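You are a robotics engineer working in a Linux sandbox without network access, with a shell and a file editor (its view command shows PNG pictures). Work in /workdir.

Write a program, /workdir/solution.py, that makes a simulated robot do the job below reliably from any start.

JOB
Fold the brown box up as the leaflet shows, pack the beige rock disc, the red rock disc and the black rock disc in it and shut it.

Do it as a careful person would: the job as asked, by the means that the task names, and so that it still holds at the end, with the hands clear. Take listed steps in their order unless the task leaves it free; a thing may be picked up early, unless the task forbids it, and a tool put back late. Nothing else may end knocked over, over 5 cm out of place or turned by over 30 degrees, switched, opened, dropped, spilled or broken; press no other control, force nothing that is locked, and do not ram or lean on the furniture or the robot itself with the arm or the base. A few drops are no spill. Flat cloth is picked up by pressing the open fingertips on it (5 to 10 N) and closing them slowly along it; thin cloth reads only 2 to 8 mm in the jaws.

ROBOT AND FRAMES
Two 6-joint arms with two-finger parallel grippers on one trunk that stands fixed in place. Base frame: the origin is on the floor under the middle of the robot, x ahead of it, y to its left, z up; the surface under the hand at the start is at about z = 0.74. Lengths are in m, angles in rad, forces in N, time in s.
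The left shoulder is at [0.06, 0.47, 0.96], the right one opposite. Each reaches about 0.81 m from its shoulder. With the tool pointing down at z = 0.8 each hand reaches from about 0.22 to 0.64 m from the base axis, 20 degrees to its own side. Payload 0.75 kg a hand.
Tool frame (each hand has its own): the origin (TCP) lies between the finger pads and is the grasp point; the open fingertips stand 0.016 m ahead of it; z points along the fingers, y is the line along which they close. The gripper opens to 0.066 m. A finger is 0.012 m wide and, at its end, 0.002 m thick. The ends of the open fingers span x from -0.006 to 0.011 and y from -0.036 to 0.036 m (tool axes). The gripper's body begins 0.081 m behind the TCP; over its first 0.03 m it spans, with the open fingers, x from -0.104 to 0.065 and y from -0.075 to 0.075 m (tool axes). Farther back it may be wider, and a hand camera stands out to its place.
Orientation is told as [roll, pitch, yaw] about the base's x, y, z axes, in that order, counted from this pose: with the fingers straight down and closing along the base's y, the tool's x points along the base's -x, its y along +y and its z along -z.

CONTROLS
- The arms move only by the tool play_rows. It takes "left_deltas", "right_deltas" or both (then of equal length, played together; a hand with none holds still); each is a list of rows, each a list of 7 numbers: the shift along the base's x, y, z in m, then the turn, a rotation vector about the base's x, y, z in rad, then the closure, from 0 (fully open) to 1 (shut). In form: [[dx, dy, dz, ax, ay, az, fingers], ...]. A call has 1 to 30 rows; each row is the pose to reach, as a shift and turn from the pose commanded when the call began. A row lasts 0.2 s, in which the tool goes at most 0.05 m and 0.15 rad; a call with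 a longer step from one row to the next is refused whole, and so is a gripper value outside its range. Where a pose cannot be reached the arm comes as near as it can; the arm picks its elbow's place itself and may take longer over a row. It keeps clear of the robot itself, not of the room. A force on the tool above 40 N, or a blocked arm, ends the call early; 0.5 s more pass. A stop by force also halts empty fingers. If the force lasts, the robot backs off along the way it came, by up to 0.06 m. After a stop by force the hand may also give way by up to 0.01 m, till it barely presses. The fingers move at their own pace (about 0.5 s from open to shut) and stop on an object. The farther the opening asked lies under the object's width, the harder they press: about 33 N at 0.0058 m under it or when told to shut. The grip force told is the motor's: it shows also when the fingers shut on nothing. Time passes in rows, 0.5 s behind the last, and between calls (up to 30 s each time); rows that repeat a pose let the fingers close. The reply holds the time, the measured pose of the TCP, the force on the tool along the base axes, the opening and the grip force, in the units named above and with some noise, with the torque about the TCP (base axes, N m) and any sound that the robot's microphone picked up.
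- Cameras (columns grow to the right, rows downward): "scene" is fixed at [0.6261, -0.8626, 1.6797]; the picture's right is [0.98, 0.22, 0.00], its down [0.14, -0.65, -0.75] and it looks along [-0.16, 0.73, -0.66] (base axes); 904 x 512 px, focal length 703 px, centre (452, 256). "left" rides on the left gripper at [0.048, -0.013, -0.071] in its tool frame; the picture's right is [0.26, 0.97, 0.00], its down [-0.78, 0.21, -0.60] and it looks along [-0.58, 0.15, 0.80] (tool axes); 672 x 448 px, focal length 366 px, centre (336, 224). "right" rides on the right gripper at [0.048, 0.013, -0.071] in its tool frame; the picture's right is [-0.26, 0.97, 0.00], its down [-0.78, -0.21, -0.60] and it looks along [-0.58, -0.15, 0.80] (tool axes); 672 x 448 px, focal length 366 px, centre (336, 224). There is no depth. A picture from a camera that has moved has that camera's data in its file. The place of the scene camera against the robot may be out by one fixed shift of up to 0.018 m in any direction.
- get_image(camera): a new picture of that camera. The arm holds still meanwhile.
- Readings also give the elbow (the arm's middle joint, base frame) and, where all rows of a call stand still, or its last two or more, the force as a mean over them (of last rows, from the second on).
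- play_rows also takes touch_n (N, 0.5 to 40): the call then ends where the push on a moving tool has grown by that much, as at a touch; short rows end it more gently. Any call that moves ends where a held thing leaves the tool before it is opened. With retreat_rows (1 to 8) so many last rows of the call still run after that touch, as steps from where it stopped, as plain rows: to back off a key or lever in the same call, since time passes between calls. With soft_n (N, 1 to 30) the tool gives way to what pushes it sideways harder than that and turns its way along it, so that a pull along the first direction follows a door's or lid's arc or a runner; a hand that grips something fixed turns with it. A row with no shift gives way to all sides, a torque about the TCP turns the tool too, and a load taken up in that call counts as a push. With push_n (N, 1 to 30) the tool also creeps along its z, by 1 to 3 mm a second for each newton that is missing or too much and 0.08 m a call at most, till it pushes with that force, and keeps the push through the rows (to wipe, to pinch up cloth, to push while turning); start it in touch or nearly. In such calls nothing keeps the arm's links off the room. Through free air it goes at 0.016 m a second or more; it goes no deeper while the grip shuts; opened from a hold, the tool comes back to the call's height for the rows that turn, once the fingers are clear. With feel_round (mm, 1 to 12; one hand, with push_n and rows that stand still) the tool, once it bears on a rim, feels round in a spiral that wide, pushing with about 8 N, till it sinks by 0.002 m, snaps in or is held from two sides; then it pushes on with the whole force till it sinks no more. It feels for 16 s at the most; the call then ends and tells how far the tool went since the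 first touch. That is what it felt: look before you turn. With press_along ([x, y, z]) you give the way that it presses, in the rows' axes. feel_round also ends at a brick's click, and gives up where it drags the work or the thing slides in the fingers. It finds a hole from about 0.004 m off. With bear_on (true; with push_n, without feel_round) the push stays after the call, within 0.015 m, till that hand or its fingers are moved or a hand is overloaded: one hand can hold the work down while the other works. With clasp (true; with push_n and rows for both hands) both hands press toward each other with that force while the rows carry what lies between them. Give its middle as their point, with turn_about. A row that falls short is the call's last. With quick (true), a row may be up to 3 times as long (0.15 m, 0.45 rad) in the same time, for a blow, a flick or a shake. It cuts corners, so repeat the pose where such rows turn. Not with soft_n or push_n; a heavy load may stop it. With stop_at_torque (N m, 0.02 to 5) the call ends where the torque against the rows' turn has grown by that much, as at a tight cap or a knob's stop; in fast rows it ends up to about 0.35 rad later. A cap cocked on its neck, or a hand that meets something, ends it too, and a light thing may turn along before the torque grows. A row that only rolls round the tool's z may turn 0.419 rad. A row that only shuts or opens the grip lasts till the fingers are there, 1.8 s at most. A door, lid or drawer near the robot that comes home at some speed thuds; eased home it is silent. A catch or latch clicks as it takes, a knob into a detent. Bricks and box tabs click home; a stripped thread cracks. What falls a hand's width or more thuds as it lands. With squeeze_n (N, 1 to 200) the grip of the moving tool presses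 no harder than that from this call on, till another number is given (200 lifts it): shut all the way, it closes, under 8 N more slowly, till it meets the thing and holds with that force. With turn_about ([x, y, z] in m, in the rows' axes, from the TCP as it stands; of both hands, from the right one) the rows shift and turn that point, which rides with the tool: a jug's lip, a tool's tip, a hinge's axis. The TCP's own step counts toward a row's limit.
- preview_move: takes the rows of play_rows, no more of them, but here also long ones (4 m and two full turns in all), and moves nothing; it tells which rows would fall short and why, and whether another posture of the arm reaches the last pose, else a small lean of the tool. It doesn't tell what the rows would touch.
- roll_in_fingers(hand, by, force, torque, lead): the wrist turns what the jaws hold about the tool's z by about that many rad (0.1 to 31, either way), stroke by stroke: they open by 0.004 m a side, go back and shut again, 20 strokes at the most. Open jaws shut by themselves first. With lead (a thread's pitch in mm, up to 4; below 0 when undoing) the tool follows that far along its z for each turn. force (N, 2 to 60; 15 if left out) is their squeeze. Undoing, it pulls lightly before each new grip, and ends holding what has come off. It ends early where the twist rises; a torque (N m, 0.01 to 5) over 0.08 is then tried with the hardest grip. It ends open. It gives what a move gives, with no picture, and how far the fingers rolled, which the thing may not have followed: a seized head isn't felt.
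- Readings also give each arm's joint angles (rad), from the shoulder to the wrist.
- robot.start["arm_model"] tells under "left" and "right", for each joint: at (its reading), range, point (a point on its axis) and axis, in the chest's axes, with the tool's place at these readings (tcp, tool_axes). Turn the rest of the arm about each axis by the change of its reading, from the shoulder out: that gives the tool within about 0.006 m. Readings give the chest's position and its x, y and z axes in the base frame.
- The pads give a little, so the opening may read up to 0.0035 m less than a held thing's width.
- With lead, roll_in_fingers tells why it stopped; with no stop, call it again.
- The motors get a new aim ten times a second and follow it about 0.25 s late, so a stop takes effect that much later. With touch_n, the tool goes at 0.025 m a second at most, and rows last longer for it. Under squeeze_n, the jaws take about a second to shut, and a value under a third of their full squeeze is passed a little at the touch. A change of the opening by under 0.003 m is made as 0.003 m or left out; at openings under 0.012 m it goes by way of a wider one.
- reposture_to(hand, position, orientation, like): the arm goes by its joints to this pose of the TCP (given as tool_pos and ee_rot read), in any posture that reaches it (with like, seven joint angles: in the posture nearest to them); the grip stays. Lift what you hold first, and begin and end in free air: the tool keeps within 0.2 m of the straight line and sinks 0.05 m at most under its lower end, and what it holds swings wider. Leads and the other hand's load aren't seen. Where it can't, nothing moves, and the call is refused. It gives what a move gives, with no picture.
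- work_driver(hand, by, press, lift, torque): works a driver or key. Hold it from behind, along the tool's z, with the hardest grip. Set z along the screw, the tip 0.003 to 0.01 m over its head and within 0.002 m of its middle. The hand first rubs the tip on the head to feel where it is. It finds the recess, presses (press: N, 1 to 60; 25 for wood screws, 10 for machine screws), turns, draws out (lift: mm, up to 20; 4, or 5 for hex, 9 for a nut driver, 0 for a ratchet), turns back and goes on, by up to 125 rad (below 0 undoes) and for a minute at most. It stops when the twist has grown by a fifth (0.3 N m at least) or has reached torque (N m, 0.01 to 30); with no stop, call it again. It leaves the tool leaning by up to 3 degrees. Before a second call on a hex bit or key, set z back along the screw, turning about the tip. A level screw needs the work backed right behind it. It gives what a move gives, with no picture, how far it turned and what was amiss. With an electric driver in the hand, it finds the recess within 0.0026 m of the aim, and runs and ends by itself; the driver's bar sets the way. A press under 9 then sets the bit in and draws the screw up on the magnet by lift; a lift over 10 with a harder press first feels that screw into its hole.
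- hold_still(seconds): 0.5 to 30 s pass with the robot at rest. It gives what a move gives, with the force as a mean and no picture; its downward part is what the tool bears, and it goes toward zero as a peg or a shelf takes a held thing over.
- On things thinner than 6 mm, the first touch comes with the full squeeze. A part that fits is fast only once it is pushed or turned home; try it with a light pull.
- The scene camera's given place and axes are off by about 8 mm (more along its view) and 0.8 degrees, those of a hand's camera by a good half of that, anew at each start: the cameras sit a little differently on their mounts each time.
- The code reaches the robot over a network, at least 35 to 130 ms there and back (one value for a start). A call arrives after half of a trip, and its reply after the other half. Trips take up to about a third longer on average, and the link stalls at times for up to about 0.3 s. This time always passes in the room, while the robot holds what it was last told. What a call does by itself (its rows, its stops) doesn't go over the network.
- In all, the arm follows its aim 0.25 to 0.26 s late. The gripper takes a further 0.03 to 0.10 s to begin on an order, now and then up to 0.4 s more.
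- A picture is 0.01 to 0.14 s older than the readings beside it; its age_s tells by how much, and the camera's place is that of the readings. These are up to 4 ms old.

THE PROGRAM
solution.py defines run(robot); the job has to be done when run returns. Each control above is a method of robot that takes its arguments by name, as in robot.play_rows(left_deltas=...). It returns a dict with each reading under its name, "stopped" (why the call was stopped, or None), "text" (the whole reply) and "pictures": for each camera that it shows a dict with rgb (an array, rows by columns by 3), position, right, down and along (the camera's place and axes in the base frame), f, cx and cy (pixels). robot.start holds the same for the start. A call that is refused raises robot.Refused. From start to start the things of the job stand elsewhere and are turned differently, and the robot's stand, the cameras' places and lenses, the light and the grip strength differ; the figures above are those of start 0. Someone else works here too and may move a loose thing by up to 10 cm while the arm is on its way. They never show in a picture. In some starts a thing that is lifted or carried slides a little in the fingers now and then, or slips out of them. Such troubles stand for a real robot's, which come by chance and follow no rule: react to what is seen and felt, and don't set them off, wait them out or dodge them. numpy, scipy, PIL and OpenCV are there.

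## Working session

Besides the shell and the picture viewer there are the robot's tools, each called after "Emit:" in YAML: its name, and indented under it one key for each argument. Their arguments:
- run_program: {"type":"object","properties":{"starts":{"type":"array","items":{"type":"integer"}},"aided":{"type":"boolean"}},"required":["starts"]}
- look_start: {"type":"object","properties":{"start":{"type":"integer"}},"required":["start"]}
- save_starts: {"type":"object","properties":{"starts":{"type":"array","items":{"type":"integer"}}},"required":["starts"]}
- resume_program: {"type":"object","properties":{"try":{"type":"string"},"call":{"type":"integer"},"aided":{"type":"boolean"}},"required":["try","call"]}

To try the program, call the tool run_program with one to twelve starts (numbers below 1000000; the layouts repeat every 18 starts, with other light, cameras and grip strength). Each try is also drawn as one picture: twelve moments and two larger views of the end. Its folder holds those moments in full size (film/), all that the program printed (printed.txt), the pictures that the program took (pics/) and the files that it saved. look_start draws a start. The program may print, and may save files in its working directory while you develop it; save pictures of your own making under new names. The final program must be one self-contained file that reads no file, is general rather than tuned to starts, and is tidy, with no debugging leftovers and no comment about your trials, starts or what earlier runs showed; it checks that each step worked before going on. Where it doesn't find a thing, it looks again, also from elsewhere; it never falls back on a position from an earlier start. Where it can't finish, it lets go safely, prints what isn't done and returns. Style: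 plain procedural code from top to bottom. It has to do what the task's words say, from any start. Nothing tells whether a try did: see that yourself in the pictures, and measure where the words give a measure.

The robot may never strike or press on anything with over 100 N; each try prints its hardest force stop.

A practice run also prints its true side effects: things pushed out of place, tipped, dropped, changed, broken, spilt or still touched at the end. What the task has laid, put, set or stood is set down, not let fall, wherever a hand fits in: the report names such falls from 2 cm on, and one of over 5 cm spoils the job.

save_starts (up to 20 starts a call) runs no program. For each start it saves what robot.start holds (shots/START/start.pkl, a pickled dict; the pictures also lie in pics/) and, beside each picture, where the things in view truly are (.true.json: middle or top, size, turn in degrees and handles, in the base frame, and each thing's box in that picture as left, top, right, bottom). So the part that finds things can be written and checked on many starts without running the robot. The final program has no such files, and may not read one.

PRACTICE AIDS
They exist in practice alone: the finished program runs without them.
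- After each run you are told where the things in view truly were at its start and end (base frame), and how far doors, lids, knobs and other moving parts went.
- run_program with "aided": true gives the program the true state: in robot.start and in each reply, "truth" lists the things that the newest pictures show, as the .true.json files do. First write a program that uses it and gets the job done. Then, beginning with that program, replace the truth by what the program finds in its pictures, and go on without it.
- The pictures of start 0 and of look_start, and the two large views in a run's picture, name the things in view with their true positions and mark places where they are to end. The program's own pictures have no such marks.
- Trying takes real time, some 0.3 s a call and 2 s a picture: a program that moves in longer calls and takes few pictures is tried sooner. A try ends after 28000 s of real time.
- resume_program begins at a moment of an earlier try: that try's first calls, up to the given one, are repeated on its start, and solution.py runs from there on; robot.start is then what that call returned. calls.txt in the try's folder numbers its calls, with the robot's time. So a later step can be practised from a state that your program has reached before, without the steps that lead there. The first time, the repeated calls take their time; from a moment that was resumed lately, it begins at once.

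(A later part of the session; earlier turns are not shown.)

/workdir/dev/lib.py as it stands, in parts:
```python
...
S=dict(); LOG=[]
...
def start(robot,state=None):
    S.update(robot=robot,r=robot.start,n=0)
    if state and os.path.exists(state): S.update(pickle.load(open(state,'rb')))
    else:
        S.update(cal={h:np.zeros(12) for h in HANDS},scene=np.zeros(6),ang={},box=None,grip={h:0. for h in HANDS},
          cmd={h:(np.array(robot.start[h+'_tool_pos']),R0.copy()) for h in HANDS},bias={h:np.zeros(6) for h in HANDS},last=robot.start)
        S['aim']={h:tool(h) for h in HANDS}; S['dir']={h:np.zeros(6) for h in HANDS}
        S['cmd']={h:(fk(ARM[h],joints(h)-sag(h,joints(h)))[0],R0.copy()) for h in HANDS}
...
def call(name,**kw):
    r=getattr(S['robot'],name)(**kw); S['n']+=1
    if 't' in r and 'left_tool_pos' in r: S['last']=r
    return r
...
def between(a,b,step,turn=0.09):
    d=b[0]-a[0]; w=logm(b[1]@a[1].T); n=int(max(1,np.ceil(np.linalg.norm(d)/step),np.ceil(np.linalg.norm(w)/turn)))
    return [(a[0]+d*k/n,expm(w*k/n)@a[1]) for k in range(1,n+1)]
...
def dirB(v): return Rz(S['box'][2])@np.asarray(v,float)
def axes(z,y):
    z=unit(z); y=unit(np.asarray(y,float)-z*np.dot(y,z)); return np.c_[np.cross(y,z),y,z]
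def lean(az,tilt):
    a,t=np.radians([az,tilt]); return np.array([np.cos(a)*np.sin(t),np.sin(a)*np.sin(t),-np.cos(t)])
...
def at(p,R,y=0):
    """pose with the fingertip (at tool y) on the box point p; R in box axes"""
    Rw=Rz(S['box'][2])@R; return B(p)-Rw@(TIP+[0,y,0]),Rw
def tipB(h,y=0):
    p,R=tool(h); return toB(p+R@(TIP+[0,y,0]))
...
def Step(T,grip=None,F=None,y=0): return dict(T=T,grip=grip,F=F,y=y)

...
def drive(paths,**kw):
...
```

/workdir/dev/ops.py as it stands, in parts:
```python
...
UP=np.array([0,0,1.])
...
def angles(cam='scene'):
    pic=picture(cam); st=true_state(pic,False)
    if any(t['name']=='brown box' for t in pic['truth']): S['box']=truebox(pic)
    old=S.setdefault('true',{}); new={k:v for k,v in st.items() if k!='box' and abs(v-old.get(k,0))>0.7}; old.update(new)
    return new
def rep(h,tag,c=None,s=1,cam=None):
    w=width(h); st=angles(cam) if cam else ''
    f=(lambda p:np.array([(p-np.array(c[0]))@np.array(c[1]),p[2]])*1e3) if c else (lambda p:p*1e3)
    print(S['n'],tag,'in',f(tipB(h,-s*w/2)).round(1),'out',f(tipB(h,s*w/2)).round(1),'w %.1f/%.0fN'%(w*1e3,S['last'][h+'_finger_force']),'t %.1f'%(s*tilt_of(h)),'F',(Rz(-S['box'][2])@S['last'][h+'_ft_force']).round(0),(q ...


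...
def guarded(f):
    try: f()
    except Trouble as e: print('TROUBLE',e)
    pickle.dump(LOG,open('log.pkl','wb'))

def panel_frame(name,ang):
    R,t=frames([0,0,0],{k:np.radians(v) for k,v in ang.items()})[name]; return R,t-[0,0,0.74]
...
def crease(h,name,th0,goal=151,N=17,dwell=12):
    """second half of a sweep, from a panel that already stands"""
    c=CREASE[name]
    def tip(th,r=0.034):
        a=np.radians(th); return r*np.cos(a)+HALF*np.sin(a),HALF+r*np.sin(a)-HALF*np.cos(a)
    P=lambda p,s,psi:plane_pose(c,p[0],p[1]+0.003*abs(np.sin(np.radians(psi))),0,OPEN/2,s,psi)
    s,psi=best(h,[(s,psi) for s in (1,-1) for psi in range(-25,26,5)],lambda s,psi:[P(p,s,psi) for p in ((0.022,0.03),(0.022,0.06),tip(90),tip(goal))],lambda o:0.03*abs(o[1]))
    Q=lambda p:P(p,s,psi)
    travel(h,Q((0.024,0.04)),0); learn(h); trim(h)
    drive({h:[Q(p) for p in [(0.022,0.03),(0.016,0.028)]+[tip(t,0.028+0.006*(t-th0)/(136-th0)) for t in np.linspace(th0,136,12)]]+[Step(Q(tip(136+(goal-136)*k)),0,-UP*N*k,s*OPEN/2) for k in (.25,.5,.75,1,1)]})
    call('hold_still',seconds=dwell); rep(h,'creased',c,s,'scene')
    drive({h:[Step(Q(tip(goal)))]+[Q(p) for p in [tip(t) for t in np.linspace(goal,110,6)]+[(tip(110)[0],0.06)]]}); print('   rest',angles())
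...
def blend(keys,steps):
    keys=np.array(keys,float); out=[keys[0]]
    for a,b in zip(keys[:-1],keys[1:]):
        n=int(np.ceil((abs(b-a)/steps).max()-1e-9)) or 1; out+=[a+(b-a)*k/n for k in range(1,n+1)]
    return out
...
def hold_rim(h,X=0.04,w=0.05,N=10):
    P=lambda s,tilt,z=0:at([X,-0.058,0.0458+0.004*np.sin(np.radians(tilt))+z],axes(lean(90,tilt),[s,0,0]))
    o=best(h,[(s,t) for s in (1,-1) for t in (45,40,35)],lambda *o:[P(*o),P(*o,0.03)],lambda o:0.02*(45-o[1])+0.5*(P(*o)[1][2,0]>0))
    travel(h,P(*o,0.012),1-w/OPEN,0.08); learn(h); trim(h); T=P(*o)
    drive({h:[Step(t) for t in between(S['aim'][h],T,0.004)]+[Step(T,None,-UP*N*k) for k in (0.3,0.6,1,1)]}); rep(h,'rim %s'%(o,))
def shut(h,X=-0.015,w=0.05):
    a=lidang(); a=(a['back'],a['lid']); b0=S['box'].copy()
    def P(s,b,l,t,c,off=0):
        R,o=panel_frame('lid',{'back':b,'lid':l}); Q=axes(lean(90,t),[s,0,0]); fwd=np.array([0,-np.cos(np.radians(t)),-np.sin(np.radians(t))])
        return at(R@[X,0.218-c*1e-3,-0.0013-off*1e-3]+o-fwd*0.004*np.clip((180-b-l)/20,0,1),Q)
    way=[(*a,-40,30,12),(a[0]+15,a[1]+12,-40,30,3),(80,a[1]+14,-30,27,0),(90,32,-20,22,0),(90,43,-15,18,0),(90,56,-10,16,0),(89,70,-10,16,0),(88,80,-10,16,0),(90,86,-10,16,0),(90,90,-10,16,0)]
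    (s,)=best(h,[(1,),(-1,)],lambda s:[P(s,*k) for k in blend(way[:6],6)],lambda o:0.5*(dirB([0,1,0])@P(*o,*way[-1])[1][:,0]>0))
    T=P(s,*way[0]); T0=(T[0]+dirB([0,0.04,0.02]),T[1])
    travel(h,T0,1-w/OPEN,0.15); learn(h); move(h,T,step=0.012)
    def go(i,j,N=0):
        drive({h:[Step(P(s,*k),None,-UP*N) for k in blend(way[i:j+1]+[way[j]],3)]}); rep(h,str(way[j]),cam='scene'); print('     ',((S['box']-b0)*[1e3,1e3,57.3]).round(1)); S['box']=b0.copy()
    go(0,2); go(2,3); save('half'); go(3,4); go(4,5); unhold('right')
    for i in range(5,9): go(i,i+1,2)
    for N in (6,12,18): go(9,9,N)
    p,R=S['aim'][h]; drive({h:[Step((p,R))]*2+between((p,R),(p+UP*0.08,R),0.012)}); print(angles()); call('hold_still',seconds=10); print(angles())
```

View /workdir/runs/071_start17/film.png

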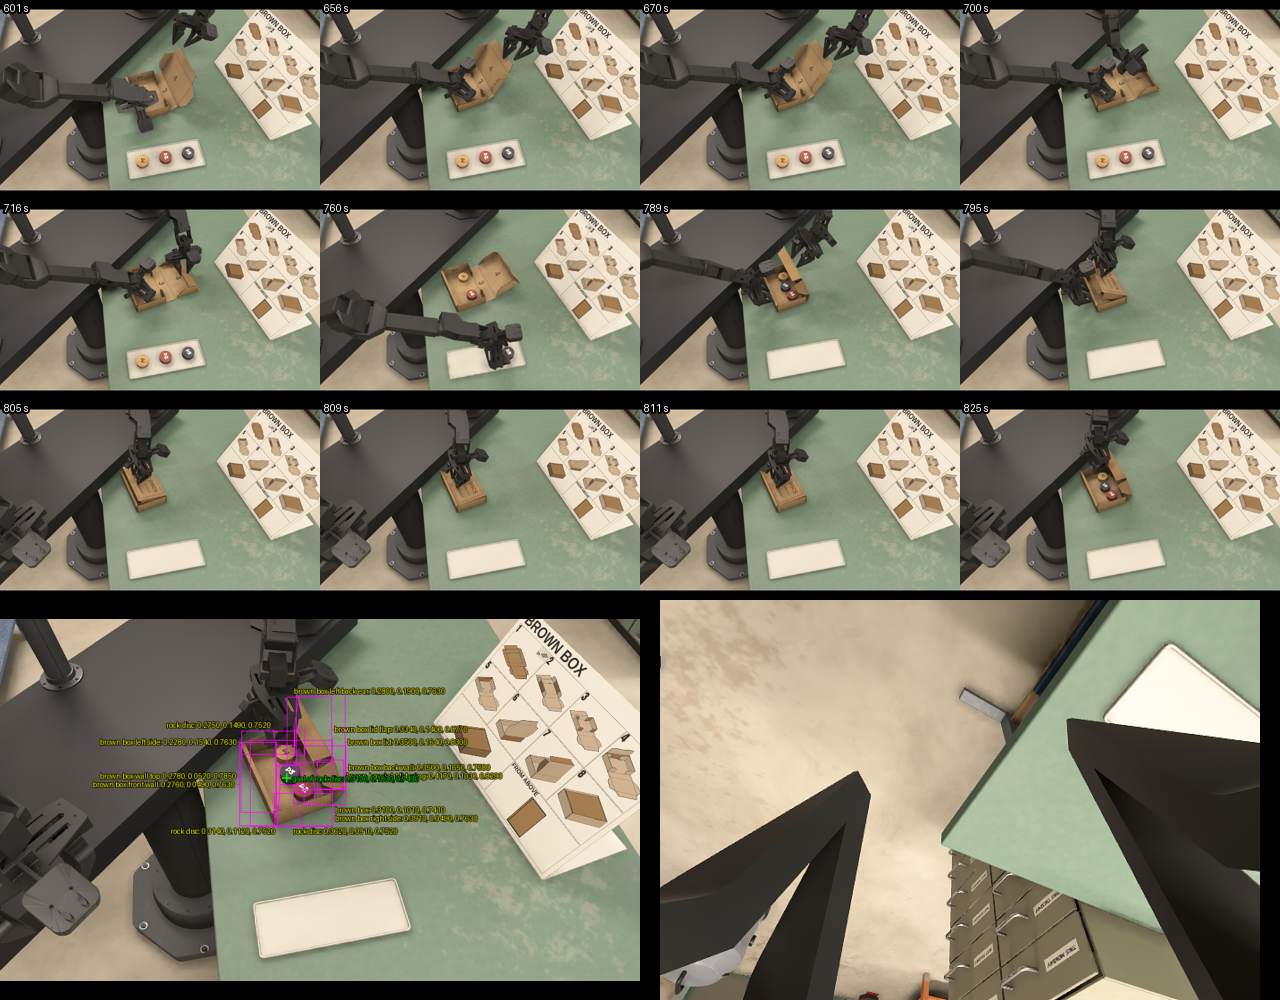

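```bash
cd /workdir; head -22 runs/071_start17/printed.txt; ls runs/071_start17/pics | tail -12; ls v
```

```text
348 right wing tuck s-1 psi0 w7.5 in [ 66.  128.1  96.3] out [ 66.1 134.2  92.8] w 7.0/3N t -29.5 F [ 9.  0. -4.] [ -1.   6. -18.  -2.  17.   4.] {'right lid wing': 172.0}
   rest {'back wall': 37.1, 'right lid wing': 97.8}
356 left wing tuck s-1 psi0 w7.5 in [-69.5 131.6  96.5] out [-69.4 137.5  92.8] w 7.0/3N t -31.5 F [-8. -1.  0.] [ -1.  -2.   6.  15. -14.   0.] {'left lid wing': 172.0, 'lid': 22.2}
   rest {'back wall': 35.6, 'left lid wing': 98.0, 'lid': 21.2}
366 flap s-1 in [-11.2 204.1  15.8] out [-11.3 205.6  17. ] w 1.9/31N t 39.7 F [-6. -1.  4.] [ 2.  2. -3.  7.  9. -6.] {'lid flap': 128.9, 'lid': -0.0, 'back wall': 0.0}
368 over in [ -6.8 184.2  13.8] out [ -7.5 215.2  14. ] w 31.0/3N t 0.3 F [-0.  7.  5.] [43.  0.  3.  0.  9. 18.] {'lid flap': 105.4}
371 creased in [ -8.6 176.    5.3] out [ -8.8 206.6   5.6] w 30.6/3N t 0.5 F [-0.  5. 21.] [28.  6. -1.  6.  5. 21.] {'lid flap': 172.0}
   rest {'back wall': 11.0, 'lid flap': 103.4, 'lid': 11.4}
SAVED flap t 721.9 calls 374
(20, 1, 100) w 0.0404 [-0.0022 -0.0003 -0.0006]
w 0.0404 [-0.0057  0.0011  0.0009]
[-0.0039  0.0008 -0.0008] [-3.7, -9.2, 3.0]
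(15, 1, 90) w 0.0404 [ 0.0003 -0.0001 -0.0013]
w 0.0404 [-0.0033  0.0017  0.0007]
[-0.0022  0.0002 -0.0008] [-3.1, -5.9, 3.9]
(35, 1, 90) w 0.0406 [0.0002 0.0016 0.001 ]
w 0.0406 [-0.0049  0.002   0.0013]
[-0.0026  0.0018  0.0002] [-2.0, -6.4, 3.5]
{}
SAVED packed t 770.1 calls 396
401 rim (-1, 35) in [ 66.3 -64.9  41.7] out [ 16.6 -63.8  42. ] w 49.7/0N t 0.3 F [ 0.  1. 11.] [ -1.  -2. -14.  15.  -7. -38.] 
405 (80, 25.4, -30, 27, 0) in [  9.2  56.6 124.6] out [-40.4  56.3 124.6] w 49.6/0N t 0.0 F [ 3.  1. -1.] [12.  3. -6.  5.  1.  4.] {'lid': 33.8, 'back wall': 72.5}
485_scene.json
485_scene.png
487_scene.json
487_scene.png
489_scene.json
489_scene.png
491_scene.json
491_scene.png
493_scene.json
493_scene.png
495_scene.json
495_scene.png
a.png
b.png
leaf.png
scenes0.png
scenes1.png
scenes2.png
top0.png
top1.png
```

View /workdir/v/leaf.png

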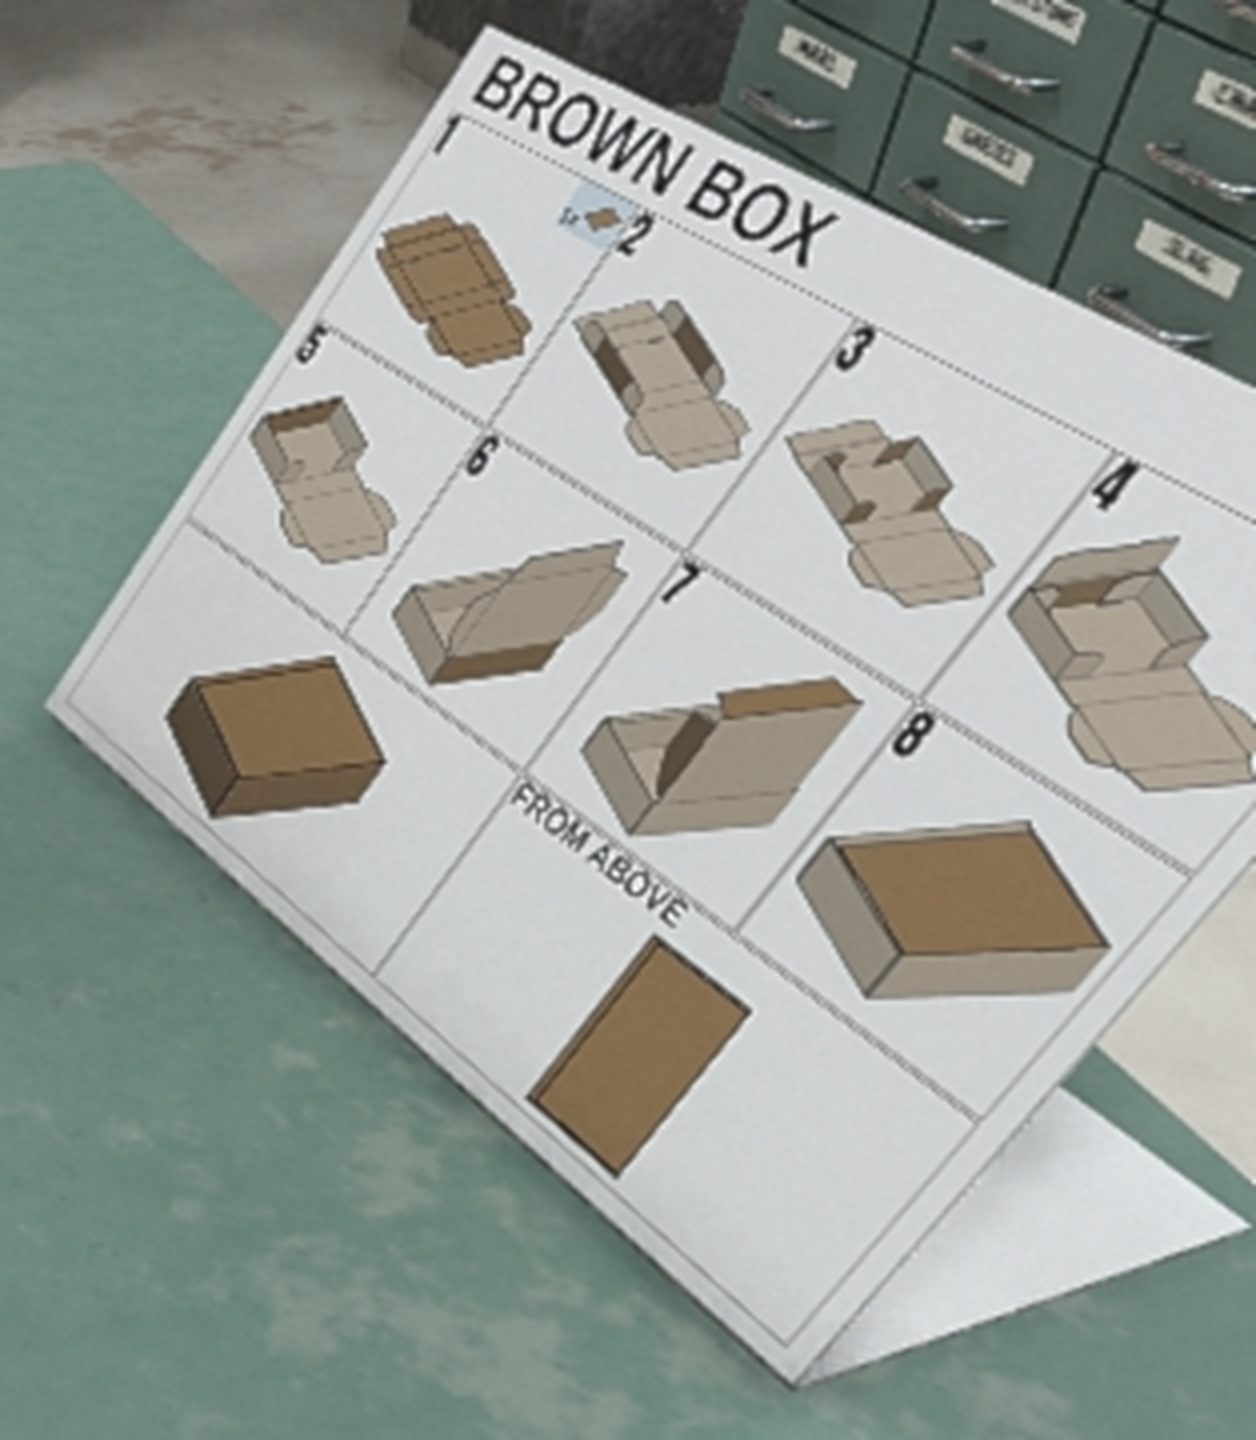

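```bash
cd /workdir; sed -i 's/(90,56,-10,16,0),(89,70,-10,16,0),(88,80,-10,16,0),(90,86,-10,16,0),(90,90,-10,16,0)\]/(90,56,-10,18,0),(82,75,-10,26,0),(82,86,-10,26,0),(90,86,-10,20,0),(90,90,-10,18,0)]/' dev/ops.py
cat > solution.py <<'E'
import sys; sys.path.insert(0,'/workdir/dev')
from ops import *
def job():
    angles(); hold_rim('right'); shut('left')
def run(robot):
    start(robot,'/workdir/runs/070_start17/packed.pkl'); guarded(job)
E
sed -i 's/0.0458+0.004\*np.sin(np.radians(tilt))+z\]/0.0458+0.002*np.sin(np.radians(tilt))+z]/; s/P=lambda s,tilt,z=0:at(\[X,-0.058,/P=lambda s,tilt,z=0:at([X,-0.055,/' dev/ops.py; python3 dev/dry.py "{}" 356 2>&1| grep -v '>> None' | grep -v '^  *\[0' | tail -12
```

```text
   low room 383 {'left': array([13.9,  5.5,  8.4,  8.3,  0. ])}
384 (90, 56, -10, 18, 0) in [ 17.8 -12.8  98.2] out [-47.8 -12.8  98.2] w 65.6/0N t -0.0 F [ 0.  0. 20.] [0. 0. 0. 0. 0. 0.] 
   low room 384 {'right': array([12.5,  2.1, 20.9,  8.3,  0.2])}
387 (82, 75, -10, 26, 0) in [17.8 -8.4 78.7] out [-47.8  -8.4  78.7] w 65.6/0N t 0.0 F [ 0.  0. 20.] [0. 0. 0. 0. 0. 0.] 
388 (82, 86, -10, 26, 0) in [ 17.8 -15.2  63.1] out [-47.8 -15.2  63.1] w 65.6/0N t 0.0 F [ 0.  0. 20.] [0. 0. 0. 0. 0. 0.] 
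389 (90, 86, -10, 20, 0) in [ 17.8 -30.7  52.2] out [-47.8 -30.7  52.2] w 65.6/0N t 0.0 F [ 0.  0. 20.] [0. 0. 0. 0. 0. 0.] 
390 (90, 90, -10, 18, 0) in [ 17.8 -33.8  45.8] out [-47.8 -33.8  45.8] w 65.6/0N t -0.0 F [ 0.  0. 20.] [0. 0. 0. 0. 0. 0.] 
391 (90, 90, -10, 18, 0) in [ 17.8 -33.8  45.8] out [-47.8 -33.8  45.8] w 65.6/0N t -0.0 F [ 0.  0. 20.] [0. 0. 0. 0. 0. 0.] 
392 (90, 90, -10, 18, 0) in [ 17.8 -33.8  45.8] out [-47.8 -33.8  45.8] w 65.6/0N t -0.0 F [ 0.  0. 20.] [0. 0. 0. 0. 0. 0.] 
393 (90, 90, -10, 18, 0) in [ 17.8 -33.8  45.8] out [-47.8 -33.8  45.8] w 65.6/0N t -0.0 F [ 0.  0. 20.] [0. 0. 0. 0. 0. 0.] 
```

Emit:
resume_program:
  try: "070_start17"
  call: 376
  aided: true

```text
start 17: the program ran to its end; ended at 772 s after 25 calls; force stops 1, the hardest at 40 N; side effects: disc box lid is still touched; picture: runs/072_start17/film.png
truly, at the start (base frame, m): brown box middle [0.323, 0.096, 0.741], turned -53.0 degrees; rock disc middle [0.495, -0.156, 0.753], turned -60.0 degrees; brown box inside top [0.325, 0.097, 0.743], turned -53.0 degrees; rock disc middle [0.552, -0.099, 0.753], turned -45.0 degrees; rock disc middle [0.608, -0.043, 0.753], turned -30.0 degrees; brown box back wall middle [0.39, 0.147, 0.741], turned to -0.0 degrees (shut 90.0, open 0.0); brown box front wall middle [0.257, 0.046, 0.741], turned to -0.0 degrees (shut 90.0, open 0.0); brown box right side middle [0.395, 0.002, 0.741], turned to 0.0 degrees (shut 90.0, open 0.0); brown box wall top middle [0.237, 0.031, 0.741], turned to -0.0 degrees (shut 90.0, open 0.0); brown box right front ear middle [0.327, -0.049, 0.741], turned to -0.0 degrees (shut 90.0, open 0.0); brown box right back ear middle [0.461, 0.053, 0.741], turned to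 0.0 degrees (shut 90.0, open 0.0); brown box left side middle [0.252, 0.19, 0.741], turned to 0.0 degrees (shut 90.0, open 0.0); brown box inner wall middle [0.218, 0.016, 0.741], turned to 0.0 degrees (shut 90.0, open 0.0); brown box lid middle [0.452, 0.194, 0.741], turned to -0.0 degrees (shut 90.0, open 0.0); brown box left back ear middle [0.318, 0.24, 0.741], turned to 0.0 degrees (shut 90.0, open 0.0); brown box left front ear middle [0.184, 0.138, 0.741], turned to -0.0 degrees (shut 90.0, open 0.0)
truly, at the end (base frame, m): brown box middle [0.313, 0.082, 0.741], turned -32.0 degrees; rock disc middle [0.317, 0.096, 0.752], turned -10.0 degrees; brown box lid middle [0.317, 0.088, 0.802], turned to 71.9 degrees (shut 90.0, open 0.0); brown box lid flap middle [0.285, 0.037, 0.803], turned to 84.5 degrees (shut 90.0, open 0.0); brown box wall top middle [0.282, 0.032, 0.785], turned to 90.4 degrees (shut 90.0, open 0.0); brown box front wall middle [0.28, 0.03, 0.763], turned to 89.3 degrees (shut 90.0, open 0.0); brown box back wall middle [0.345, 0.134, 0.763], turned to 90.6 degrees (shut 90.0, open 0.0); brown box right lid wing middle [0.392, 0.033, 0.787], turned to 86.9 degrees (shut 90.0, open 0.0); brown box right back ear middle [0.405, 0.093, 0.763], turned to 90.4 degrees (shut 90.0, open 0.0); brown box right side middle [0.395, 0.031, 0.763], turned to 89.1 degrees (shut 90.0, open 0.0); disc tray middle [0.552, -0.099, 0.744], turned -45.0 degrees
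truly, parts that move: brown box back wall turns from 90 (shut) to 0 (open) degrees: -0 at the start, -0 to 90.6 on the way, 90.6 at the end; brown box front wall turns from 90 (shut) to 0 (open) degrees: -0 at the start, -0 to 89.3 on the way, 89.3 at the end; brown box right side turns from 90 (shut) to 0 (open) degrees: 0 at the start, 0 to 89.1 on the way, 89.1 at the end; brown box wall top turns from 90 (shut) to 0 (open) degrees: -0 at the start, -0 to 90.4 on the way, 90.4 at the end; brown box right front ear turns from 90 (shut) to 0 (open) degrees: -0 at the start, -0 to -0 on the way, -0 at the end; brown box right back ear turns from 90 (shut) to 0 (open) degrees: 0 at the start, 0 to 90.4 on the way, 90.4 at the end; brown box left side turns from 90 (shut) to 0 (open) degrees: 0 at the start, 0 to 89.5 on the way, 89.5 at the end; brown box inner wall turns from 90 (shut) to 0 (open) degrees: 0 at the start, 0 to 88.7 on the way, 88.7 at the end
380 rim (-1, 35) in [ 66.6 -55.5  48.1] out [ 17.3 -56.5  47.3] w 49.4/0N t -0.9 F [-1.  2. 12.] [  4.   4.  -3. -13.  -3.  42.] 
384 (80, 27.8, -30, 27, 0) in [ 10.8  50.  125.1] out [-38.8  49.6 124.7] w 49.6/0N t -0.4 F [ 1.  1. -2.] [ 6.  3. -3. -4.  6.  6.] {'lid': 34.2, 'back wall': 74.9}
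      [-0.1 -0.5 -0.1]
386 (90, 32, -20, 22, 0) in [ 11.6  21.5 123.1] out [-38.1  21.5 122.6] w 49.7/1N t -0.6 F [-5.  2.  2.] [ 5.  5. -1.  5.  5.  3.] {'back wall': 87.4}
      [-0.3 -0.6 -0. ]
SAVED half t 753.3 calls 386
388 (90, 43, -15, 18, 0) in [ 11.3   6.6 115.1] out [-38.3   6.4 114.9] w 49.6/0N t -0.2 F [-2.  3.  2.] [11.  3. -1.  1. -1.  8.] {'lid': 40.0, 'back wall': 90.6, 'left back ear': 90.0}
      [-0.3 -0.6 -0. ]
390 (90, 56, -10, 18, 0) in [11.7 -9.3 99.2] out [-38.   -9.5  99.1] w 49.7/1N t -0.2 F [-6.  4.  3.] [ 7.  1.  2.  2. -0.  2.] {'lid': 54.1}
      [-0.3 -0.6 -0. ]
394 (82, 75, -10, 26, 0) in [ 8.5 -9.4 78.9] out [-41.2  -8.5  78.7] w 49.7/0N t -0.3 F [ 1. -0.  4.] [-8.  2. -3.  4.  5. -4.] {'lid': 65.1, 'lid flap': 89.4, 'right lid wing': 86.8}
      [-0.8 -1.8  0.7]
396 (82, 86, -10, 26, 0) in [  9.5 -11.1  69.6] out [-40.7 -10.7  69.3] w 50.2/2N t -0.4 F [-7.  6. 20.] [ 3. 17. -3.  4. -8. -1.] {'lid': 71.4, 'left lid wing': 87.2}
      [-0.7 -2.5  0.5]
398 (90, 86, -10, 20, 0) in [ 10.  -10.7  70.6] out [-40.6 -10.5  68.9] w 50.6/3N t -1.8 F [-11.  10.  28.] [ 22.  35.   8.   4. -10.   1.] {'lid flap': 87.4}
      [  1.9 -16.7   1.2]
400 (90, 90, -10, 18, 0) in [  9.8 -10.2  70.6] out [-40.8 -10.3  68.5] w 50.6/3N t -2.4 F [-11.  11.  34.] [ 24.  47.  12.   5. -15.  -4.] {'lid flap': 85.6}
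      [  2.4 -21.7   1.1]
  >> stopped in row 2 (left hand): the force on the tool passed its limit at 40 N (the readings are from after the stop); the commanded pose is now the measured one []
TROUBLE stopped
```

```bash
cd /workdir; cat >> dev/ops.py <<'E'
def lid_pose(s,X,b,l,t,c,off=0):
    R,o=panel_frame('lid',{'back':b,'lid':l}); Q=axes(lean(90,t),[s,0,0]); fwd=np.array([0,-np.cos(np.radians(t)),-np.sin(np.radians(t))])
    return at(R@[X,0.218-c*1e-3,-0.0013-off*1e-3]+o-fwd*0.004*np.clip((180-b-l)/20,0,1),Q)
def rim_pose(s,X,y,z,tilt=35): return at([X,y*1e-3,z*1e-3],axes(lean(90,tilt),[s,0,0]))
def sign(h): return int(np.sign(dirB([1,0,0])@S['aim'][h][1][:,1]))
E
cat > solution.py <<'E'
import sys; sys.path.insert(0,'/workdir/dev')
from ops import *
def job():
    angles(); b0=S['box'].copy(); sl,sr=sign('left'),sign('right')
    L=lambda *k:lid_pose(sl,-0.015,*k); Rr=lambda y,z:rim_pose(sr,0.04,y,z,42)
    def say(tag):
        rep('left',tag,cam='scene'); print('     right',(tipB('right')*1e3).round(1),((S['box']-b0)*[1e3,1e3,57.3]).round(1)); S['box']=b0.copy()
    drive({'left':[L(*k) for k in blend([(90,32,-20,22),(90,43,-22,20),(90,56,-25,22)],3)]}); say('56')
    drive({'right':[S['aim']['right']]*2+[Rr(-60,53),Rr(-70,54),Rr(-72,54)]})
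    drive({'left':[Step(L(*k),None,-UP*3) for k in blend([(90,56,-25,22),(90,73,-25,25),(90,73,-25,25)],3)]}); say('73')
    for y in (-58,-52,-46):
        drive({'right':[Rr(y+3,54),Rr(y,54),Rr(y,54)],'left':[Step(L(90,74,-25,25),None,dirB([0,-2,-4]))]}); say('push %d'%y)
    drive({'left':[Step(L(*k),None,dirB([0,-2,-4])) for k in blend([(90,74,-25,25),(90,81,-25,25),(90,81,-25,25)],3)]}); say('81')
    drive({'right':[Rr(-55,52),Rr(-65,53),Rr(-80,60),Rr(-100,85)]}); say('off')
    drive({'left':[Step(L(*k),None,-UP*4) for k in blend([(90,81,-25,25),(90,90,-25,25),(90,90,-25,25)],3)]}); say('90')
    drive({'left':[Step(L(90,90,-25,25),None,-UP*12)]*4}); say('pressed')
    h='left'; p,R=S['aim'][h]; drive({h:[Step((p,R))]*2+between((p,R),(p+UP*0.08,R),0.012)}); print(angles()); call('hold_still',seconds=10); print(angles())
def run(robot):
    start(robot,'/workdir/runs/072_start17/half.pkl'); guarded(job)
E
python3 dev/dry.py "{}" 356 2>&1| grep -v '>> None' | grep -v '^  *\[0' | grep -i 'room\|error\|trouble'
```

```text
   low room 387 {'right': array([11. , -0.1,  4.5,  3.6,  1.8])}
   low room 389 {'left': array([12.9,  4.7,  7.1,  7. ,  1.3]), 'right': array([10.5, -0.1,  5.1,  4.6,  1.3])}
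   low room 390 {'left': array([12.9,  4.7,  7.1,  7. ,  1.1]), 'right': array([10.2, -0.1,  5.4,  5. ,  1.1])}
   low room 391 {'left': array([12.9,  4.7,  7.1,  7. ,  1. ]), 'right': array([10. , -0. ,  5.7,  5.4,  1. ])}
   low room 393 {'right': array([13.3, -0. ,  6.2,  4.2,  2.9])}
```

Emit:
resume_program:
  try: "072_start17"
  call: 386
  aided: true

```text
start 17: the program ran to its end; ended at 758 s after 4 calls; force stops 0; side effects: disc box lid is still touched; picture: runs/073_start17/film.png
truly, at the start (base frame, m): brown box middle [0.323, 0.096, 0.741], turned -53.0 degrees; rock disc middle [0.495, -0.156, 0.753], turned -60.0 degrees; brown box inside top [0.325, 0.097, 0.743], turned -53.0 degrees; rock disc middle [0.552, -0.099, 0.753], turned -45.0 degrees; rock disc middle [0.608, -0.043, 0.753], turned -30.0 degrees; brown box back wall middle [0.39, 0.147, 0.741], turned to -0.0 degrees (shut 90.0, open 0.0); brown box front wall middle [0.257, 0.046, 0.741], turned to -0.0 degrees (shut 90.0, open 0.0); brown box right side middle [0.395, 0.002, 0.741], turned to 0.0 degrees (shut 90.0, open 0.0); brown box wall top middle [0.237, 0.031, 0.741], turned to -0.0 degrees (shut 90.0, open 0.0); brown box right front ear middle [0.327, -0.049, 0.741], turned to -0.0 degrees (shut 90.0, open 0.0); brown box right back ear middle [0.461, 0.053, 0.741], turned to 0.0 degrees (shut 90.0, open 0.0); brown box left side middle [0.252, 0.19, 0.741], turned to 0.0 degrees (shut 90.0, open 0.0); brown box inner wall middle [0.218, 0.016, 0.741], turned to 0.0 degrees (shut 90.0, open 0.0); brown box lid middle [0.452, 0.194, 0.741], turned to -0.0 degrees (shut 90.0, open 0.0); brown box left back ear middle [0.318, 0.24, 0.741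], turned to 0.0 degrees (shut 90.0, open 0.0); brown box left front ear middle [0.184, 0.138, 0.741], turned to -0.0 degrees (shut 90.0, open 0.0)
truly, at the end (base frame, m): brown box middle [0.311, 0.104, 0.741], turned -33.0 degrees; rock disc middle [0.275, 0.151, 0.752], turned -31.0 degrees; rock disc middle [0.362, 0.095, 0.752], turned -25.0 degrees; rock disc middle [0.315, 0.117, 0.752], turned -10.0 degrees; brown box lid middle [0.318, 0.116, 0.816], turned to 55.4 degrees (shut 90.0, open 0.0); brown box lid flap middle [0.288, 0.069, 0.833], turned to 91.0 degrees (shut 90.0, open 0.0); brown box wall top middle [0.279, 0.055, 0.785], turned to 90.3 degrees (shut 90.0, open 0.0); brown box front wall middle [0.277, 0.052, 0.763], turned to 89.3 degrees (shut 90.0, open 0.0); brown box right lid wing middle [0.39, 0.056, 0.805], turned to 86.5 degrees (shut 90.0, open 0.0); brown box left lid wing middle [0.234, 0.157, 0.805], turned to 86.9 degrees (shut 90.0, open 0.0); brown box right side middle [0.392, 0.051, 0.763], turned to 89.1 degrees (shut 90.0, open 0.0); brown box back wall middle [0.344, 0.155, 0.763], turned to 90.6 degrees (shut 90.0, open 0.0); brown box left back ear middle [0.282, 0.192, 0.763], turned to 90.1 degrees (shut 90.0, open 0.0); brown box left side middle [0.229, 0.156, 0.763], turned to 89.5 degrees (shut 90.0, open 0.0); brown box right back ear middle [0.403, 0.113, 0.763], turned to 90.4 degrees (shut 90.0, open 0.0); disc tray middle [0.552, -0.099, 0.744], turned -45.0 degrees
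truly, parts that move: brown box back wall turns from 90 (shut) to 0 (open) degrees: -0 at the start, -0 to 90.6 on the way, 90.6 at the end; brown box front wall turns from 90 (shut) to 0 (open) degrees: -0 at the start, -0 to 89.3 on the way, 89.3 at the end; brown box right side turns from 90 (shut) to 0 (open) degrees: 0 at the start, 0 to 89.1 on the way, 89.1 at the end; brown box wall top turns from 90 (shut) to 0 (open) degrees: -0 at the start, -0 to 90.4 on the way, 90.3 at the end; brown box right front ear turns from 90 (shut) to 0 (open) degrees: -0 at the start, -0 to -0 on the way, -0 at the end; brown box right back ear turns from 90 (shut) to 0 (open) degrees: 0 at the start, 0 to 90.4 on the way, 90.4 at the end; brown box left side turns from 90 (shut) to 0 (open) degrees: 0 at the start, 0 to 89.5 on the way, 89.5 at the end; brown box inner wall turns from 90 (shut) to 0 (open) degrees: 0 at the start, 0 to 0 on the way, 0 at the end
389 56 in [11.6 -9.7 95.4] out [-37.8  -9.8  95.1] w 49.4/0N t -0.3 F [-0.  1.  3.] [ 0. -1.  3.  1.  3.  1.] {'lid': 55.1, 'back wall': 90.6}
     right [ 42.2 -55.8  47.4] [0. 0. 0.]
  >> None ["right hand out of reach, approached as far as the arm can: row 3 (row 3: the arm can't take that pose from this posture; short by 0.004 m and 0.017 rad)"]
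TROUBLE stopped
```

```bash
cd /workdir; sed -i 's/rim_pose(sr,0.04,y,z,42)/rim_pose(sr,0.04,y,z,34)/' solution.py; python3 dev/dry.py "{}" 356 2>&1| grep -v '>> None' | grep -v '^  *\[0' | grep -i 'room\|error\|trouble'
```

```text
   low room 391 {'left': array([12.9,  4.7,  7.1,  7. ,  0.5]), 'right': array([9.7, 1.2, 6.7, 8.1, 0.5])}
```

Emit:
resume_program:
  try: "072_start17"
  call: 386
  aided: true

```text
start 17: the program ran to its end; ended at 784 s after 24 calls; force stops 0; side effects: none; picture: runs/074_start17/film.png
truly, at the start (base frame, m): brown box middle [0.323, 0.096, 0.741], turned -53.0 degrees; rock disc middle [0.495, -0.156, 0.753], turned -60.0 degrees; brown box inside top [0.325, 0.097, 0.743], turned -53.0 degrees; rock disc middle [0.552, -0.099, 0.753], turned -45.0 degrees; rock disc middle [0.608, -0.043, 0.753], turned -30.0 degrees; brown box back wall middle [0.39, 0.147, 0.741], turned to -0.0 degrees (shut 90.0, open 0.0); brown box front wall middle [0.257, 0.046, 0.741], turned to -0.0 degrees (shut 90.0, open 0.0); brown box right side middle [0.395, 0.002, 0.741], turned to 0.0 degrees (shut 90.0, open 0.0); brown box wall top middle [0.237, 0.031, 0.741], turned to -0.0 degrees (shut 90.0, open 0.0); brown box right front ear middle [0.327, -0.049, 0.741], turned to -0.0 degrees (shut 90.0, open 0.0); brown box right back ear middle [0.461, 0.053, 0.741], turned to 0.0 degrees (shut 90.0, open 0.0); brown box left side middle [0.252, 0.19, 0.741], turned to 0.0 degrees (shut 90.0, open 0.0); brown box inner wall middle [0.218, 0.016, 0.741], turned to 0.0 degrees (shut 90.0, open 0.0); brown box lid middle [0.452, 0.194, 0.741], turned to -0.0 degrees (shut 90.0, open 0.0); brown box left back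 ear middle [0.318, 0.24, 0.741], turned to 0.0 degrees (shut 90.0, open 0.0); brown box left front ear middle [0.184, 0.138, 0.741], turned to -0.0 degrees (shut 90.0, open 0.0)
truly, at the end (base frame, m): brown box middle [0.312, 0.105, 0.741], turned -32.0 degrees; rock disc middle [0.276, 0.152, 0.752], turned -30.0 degrees; brown box inside top [0.313, 0.107, 0.743], turned -32.0 degrees; rock disc middle [0.363, 0.097, 0.752], turned -24.0 degrees; rock disc middle [0.316, 0.118, 0.752], turned -10.0 degrees; brown box lid flap middle [0.337, 0.145, 0.881], turned to 90.9 degrees (shut 90.0, open 0.0); brown box wall top middle [0.281, 0.056, 0.785], turned to 90.5 degrees (shut 90.0, open 0.0); brown box front wall middle [0.279, 0.053, 0.763], turned to 89.3 degrees (shut 90.0, open 0.0); brown box inner wall middle [0.283, 0.059, 0.763], turned to 88.6 degrees (shut 90.0, open 0.0); brown box lid middle [0.352, 0.17, 0.83], turned to 52.4 degrees (shut 90.0, open 0.0); brown box right lid wing middle [0.423, 0.107, 0.829], turned to 86.1 degrees (shut 90.0, open 0.0); brown box left side middle [0.23, 0.157, 0.763], turned to 89.5 degrees (shut 90.0, open 0.0); brown box right side middle [0.394, 0.054, 0.763], turned to 89.5 degrees (shut 90.0, open 0.0); brown box left back ear middle [0.282, 0.193, 0.763], turned to 88.9 degrees (shut 90.0, open 0.0); brown box back wall middle [0.352, 0.169, 0.758], turned to 50.7 degrees (shut 90.0, open 0.0); brown box right back ear middle [0.404, 0.117, 0.763], turned to 88.5 degrees (shut 90.0, open 0.0)
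truly, parts that move: brown box back wall turns from 90 (shut) to 0 (open) degrees: -0 at the start, -0 to 90.6 on the way, 50.7 at the end; brown box front wall turns from 90 (shut) to 0 (open) degrees: -0 at the start, -0 to 90.6 on the way, 89.3 at the end; brown box right side turns from 90 (shut) to 0 (open) degrees: 0 at the start, 0 to 89.5 on the way, 89.5 at the end; brown box wall top turns from 90 (shut) to 0 (open) degrees: -0 at the start, -0 to 90.5 on the way, 90.5 at the end; brown box right front ear turns from 90 (shut) to 0 (open) degrees: -0 at the start, -0 to -0 on the way, -0 at the end; brown box right back ear turns from 90 (shut) to 0 (open) degrees: 0 at the start, 0 to 90.4 on the way, 88.5 at the end; brown box left side turns from 90 (shut) to 0 (open) degrees: 0 at the start, 0 to 89.5 on the way, 89.5 at the end; brown box inner wall turns from 90 (shut) to 0 (open) degrees: 0 at the start, 0 to 88.7 on the way, 88.6 at the end
389 56 in [11.3 -9.5 96.1] out [-38.1  -9.6  95.9] w 49.4/0N t -0.3 F [0. 1. 3.] [ 0.  1.  3.  3.  1. -3.] {'lid': 54.9, 'back wall': 90.6, 'left back ear': 90.1}
     right [ 42.2 -55.8  47.4] [0. 0. 0.]
392 73 in [  9.7 -19.9  72.5] out [-40.  -19.4  72.4] w 49.7/0N t -0.2 F [-3.  3. 12.] [ 2.  5.  0. -2. -6.  8.] {'lid': 71.3, 'right lid wing': 86.9}
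     right [ 42.5 -72.   55.3] [0.4 0.4 0.3]
394 push -58 in [  9.5 -19.7  72.2] out [-40.2 -19.2  72. ] w 49.7/1N t -0.2 F [-1.  7. 16.] [ 4.  8. -2. -2. -6.  8.] {}
     right [ 41.1 -57.3  57.6] [0.4 0.2 0.3]
396 push -52 in [ 10.3 -19.2  72.1] out [-39.4 -18.8  71.9] w 49.7/0N t -0.2 F [-2.  6. 16.] [ 6.  8. -2. -2. -4.  4.] {'lid flap': 94.8, 'front wall': 90.6}
     right [ 38.4 -56.   53.3] [0.6 0.6 0.6]
398 push -46 in [  9.9 -21.   68.4] out [-39.8 -20.4  68.3] w 49.7/1N t -0.1 F [2. 1. 4.] [ 2.  1. -4. -2.  5.  1.] {'lid': 74.9, 'lid flap': 117.4, 'front wall': 89.3}
     right [ 38.9 -49.5  55.6] [0.8 1.6 0.9]
400 81 in [  6.4 -29.8  57.7] out [-43.3 -28.4  57.7] w 49.7/0N t -0.0 F [1. 1. 3.] [-8. -1. -5. -5.  4.  6.] {'lid': 85.4, 'lid flap': 92.8, 'back wall': 88.6, 'right back ear': 89.4}
     right [ 38.  -51.4  54.3] [1.6 1.8 1.2]
402 off in [  5.6 -29.8  56.4] out [-44.1 -28.3  56.6] w 49.8/1N t 0.2 F [1. 2. 3.] [-8. -3. -7. -7.  5.  7.] {}
     right [  37.7 -101.6   87. ] [1.6 1.8 1.2]
404 90 in [  5.9 -29.5  43.6] out [-43.5 -28.1  43.8] w 49.4/0N t 0.2 F [-1.  0.  3.] [-3. -1. -6.  4.  2.  2.] {'lid': 92.7, 'lid flap': 90.7, 'back wall': 90.0}
     right [  37.9 -102.9   87.5] [1.6 1.8 1.2]
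406 pressed in [  6.1 -29.1  42.5] out [-43.4 -27.7  42.6] w 49.6/0N t 0.1 F [-2. -0. 12.] [-4. -3. -6.  8.  6. -1.] {'lid': 93.4}
     right [  37.9 -102.9   87.5] [1.6 1.8 1.2]
{'lid': 52.4, 'right lid wing': 86.1, 'left back ear': 88.9, 'back wall': 50.7, 'right back ear': 88.5}
{}
```

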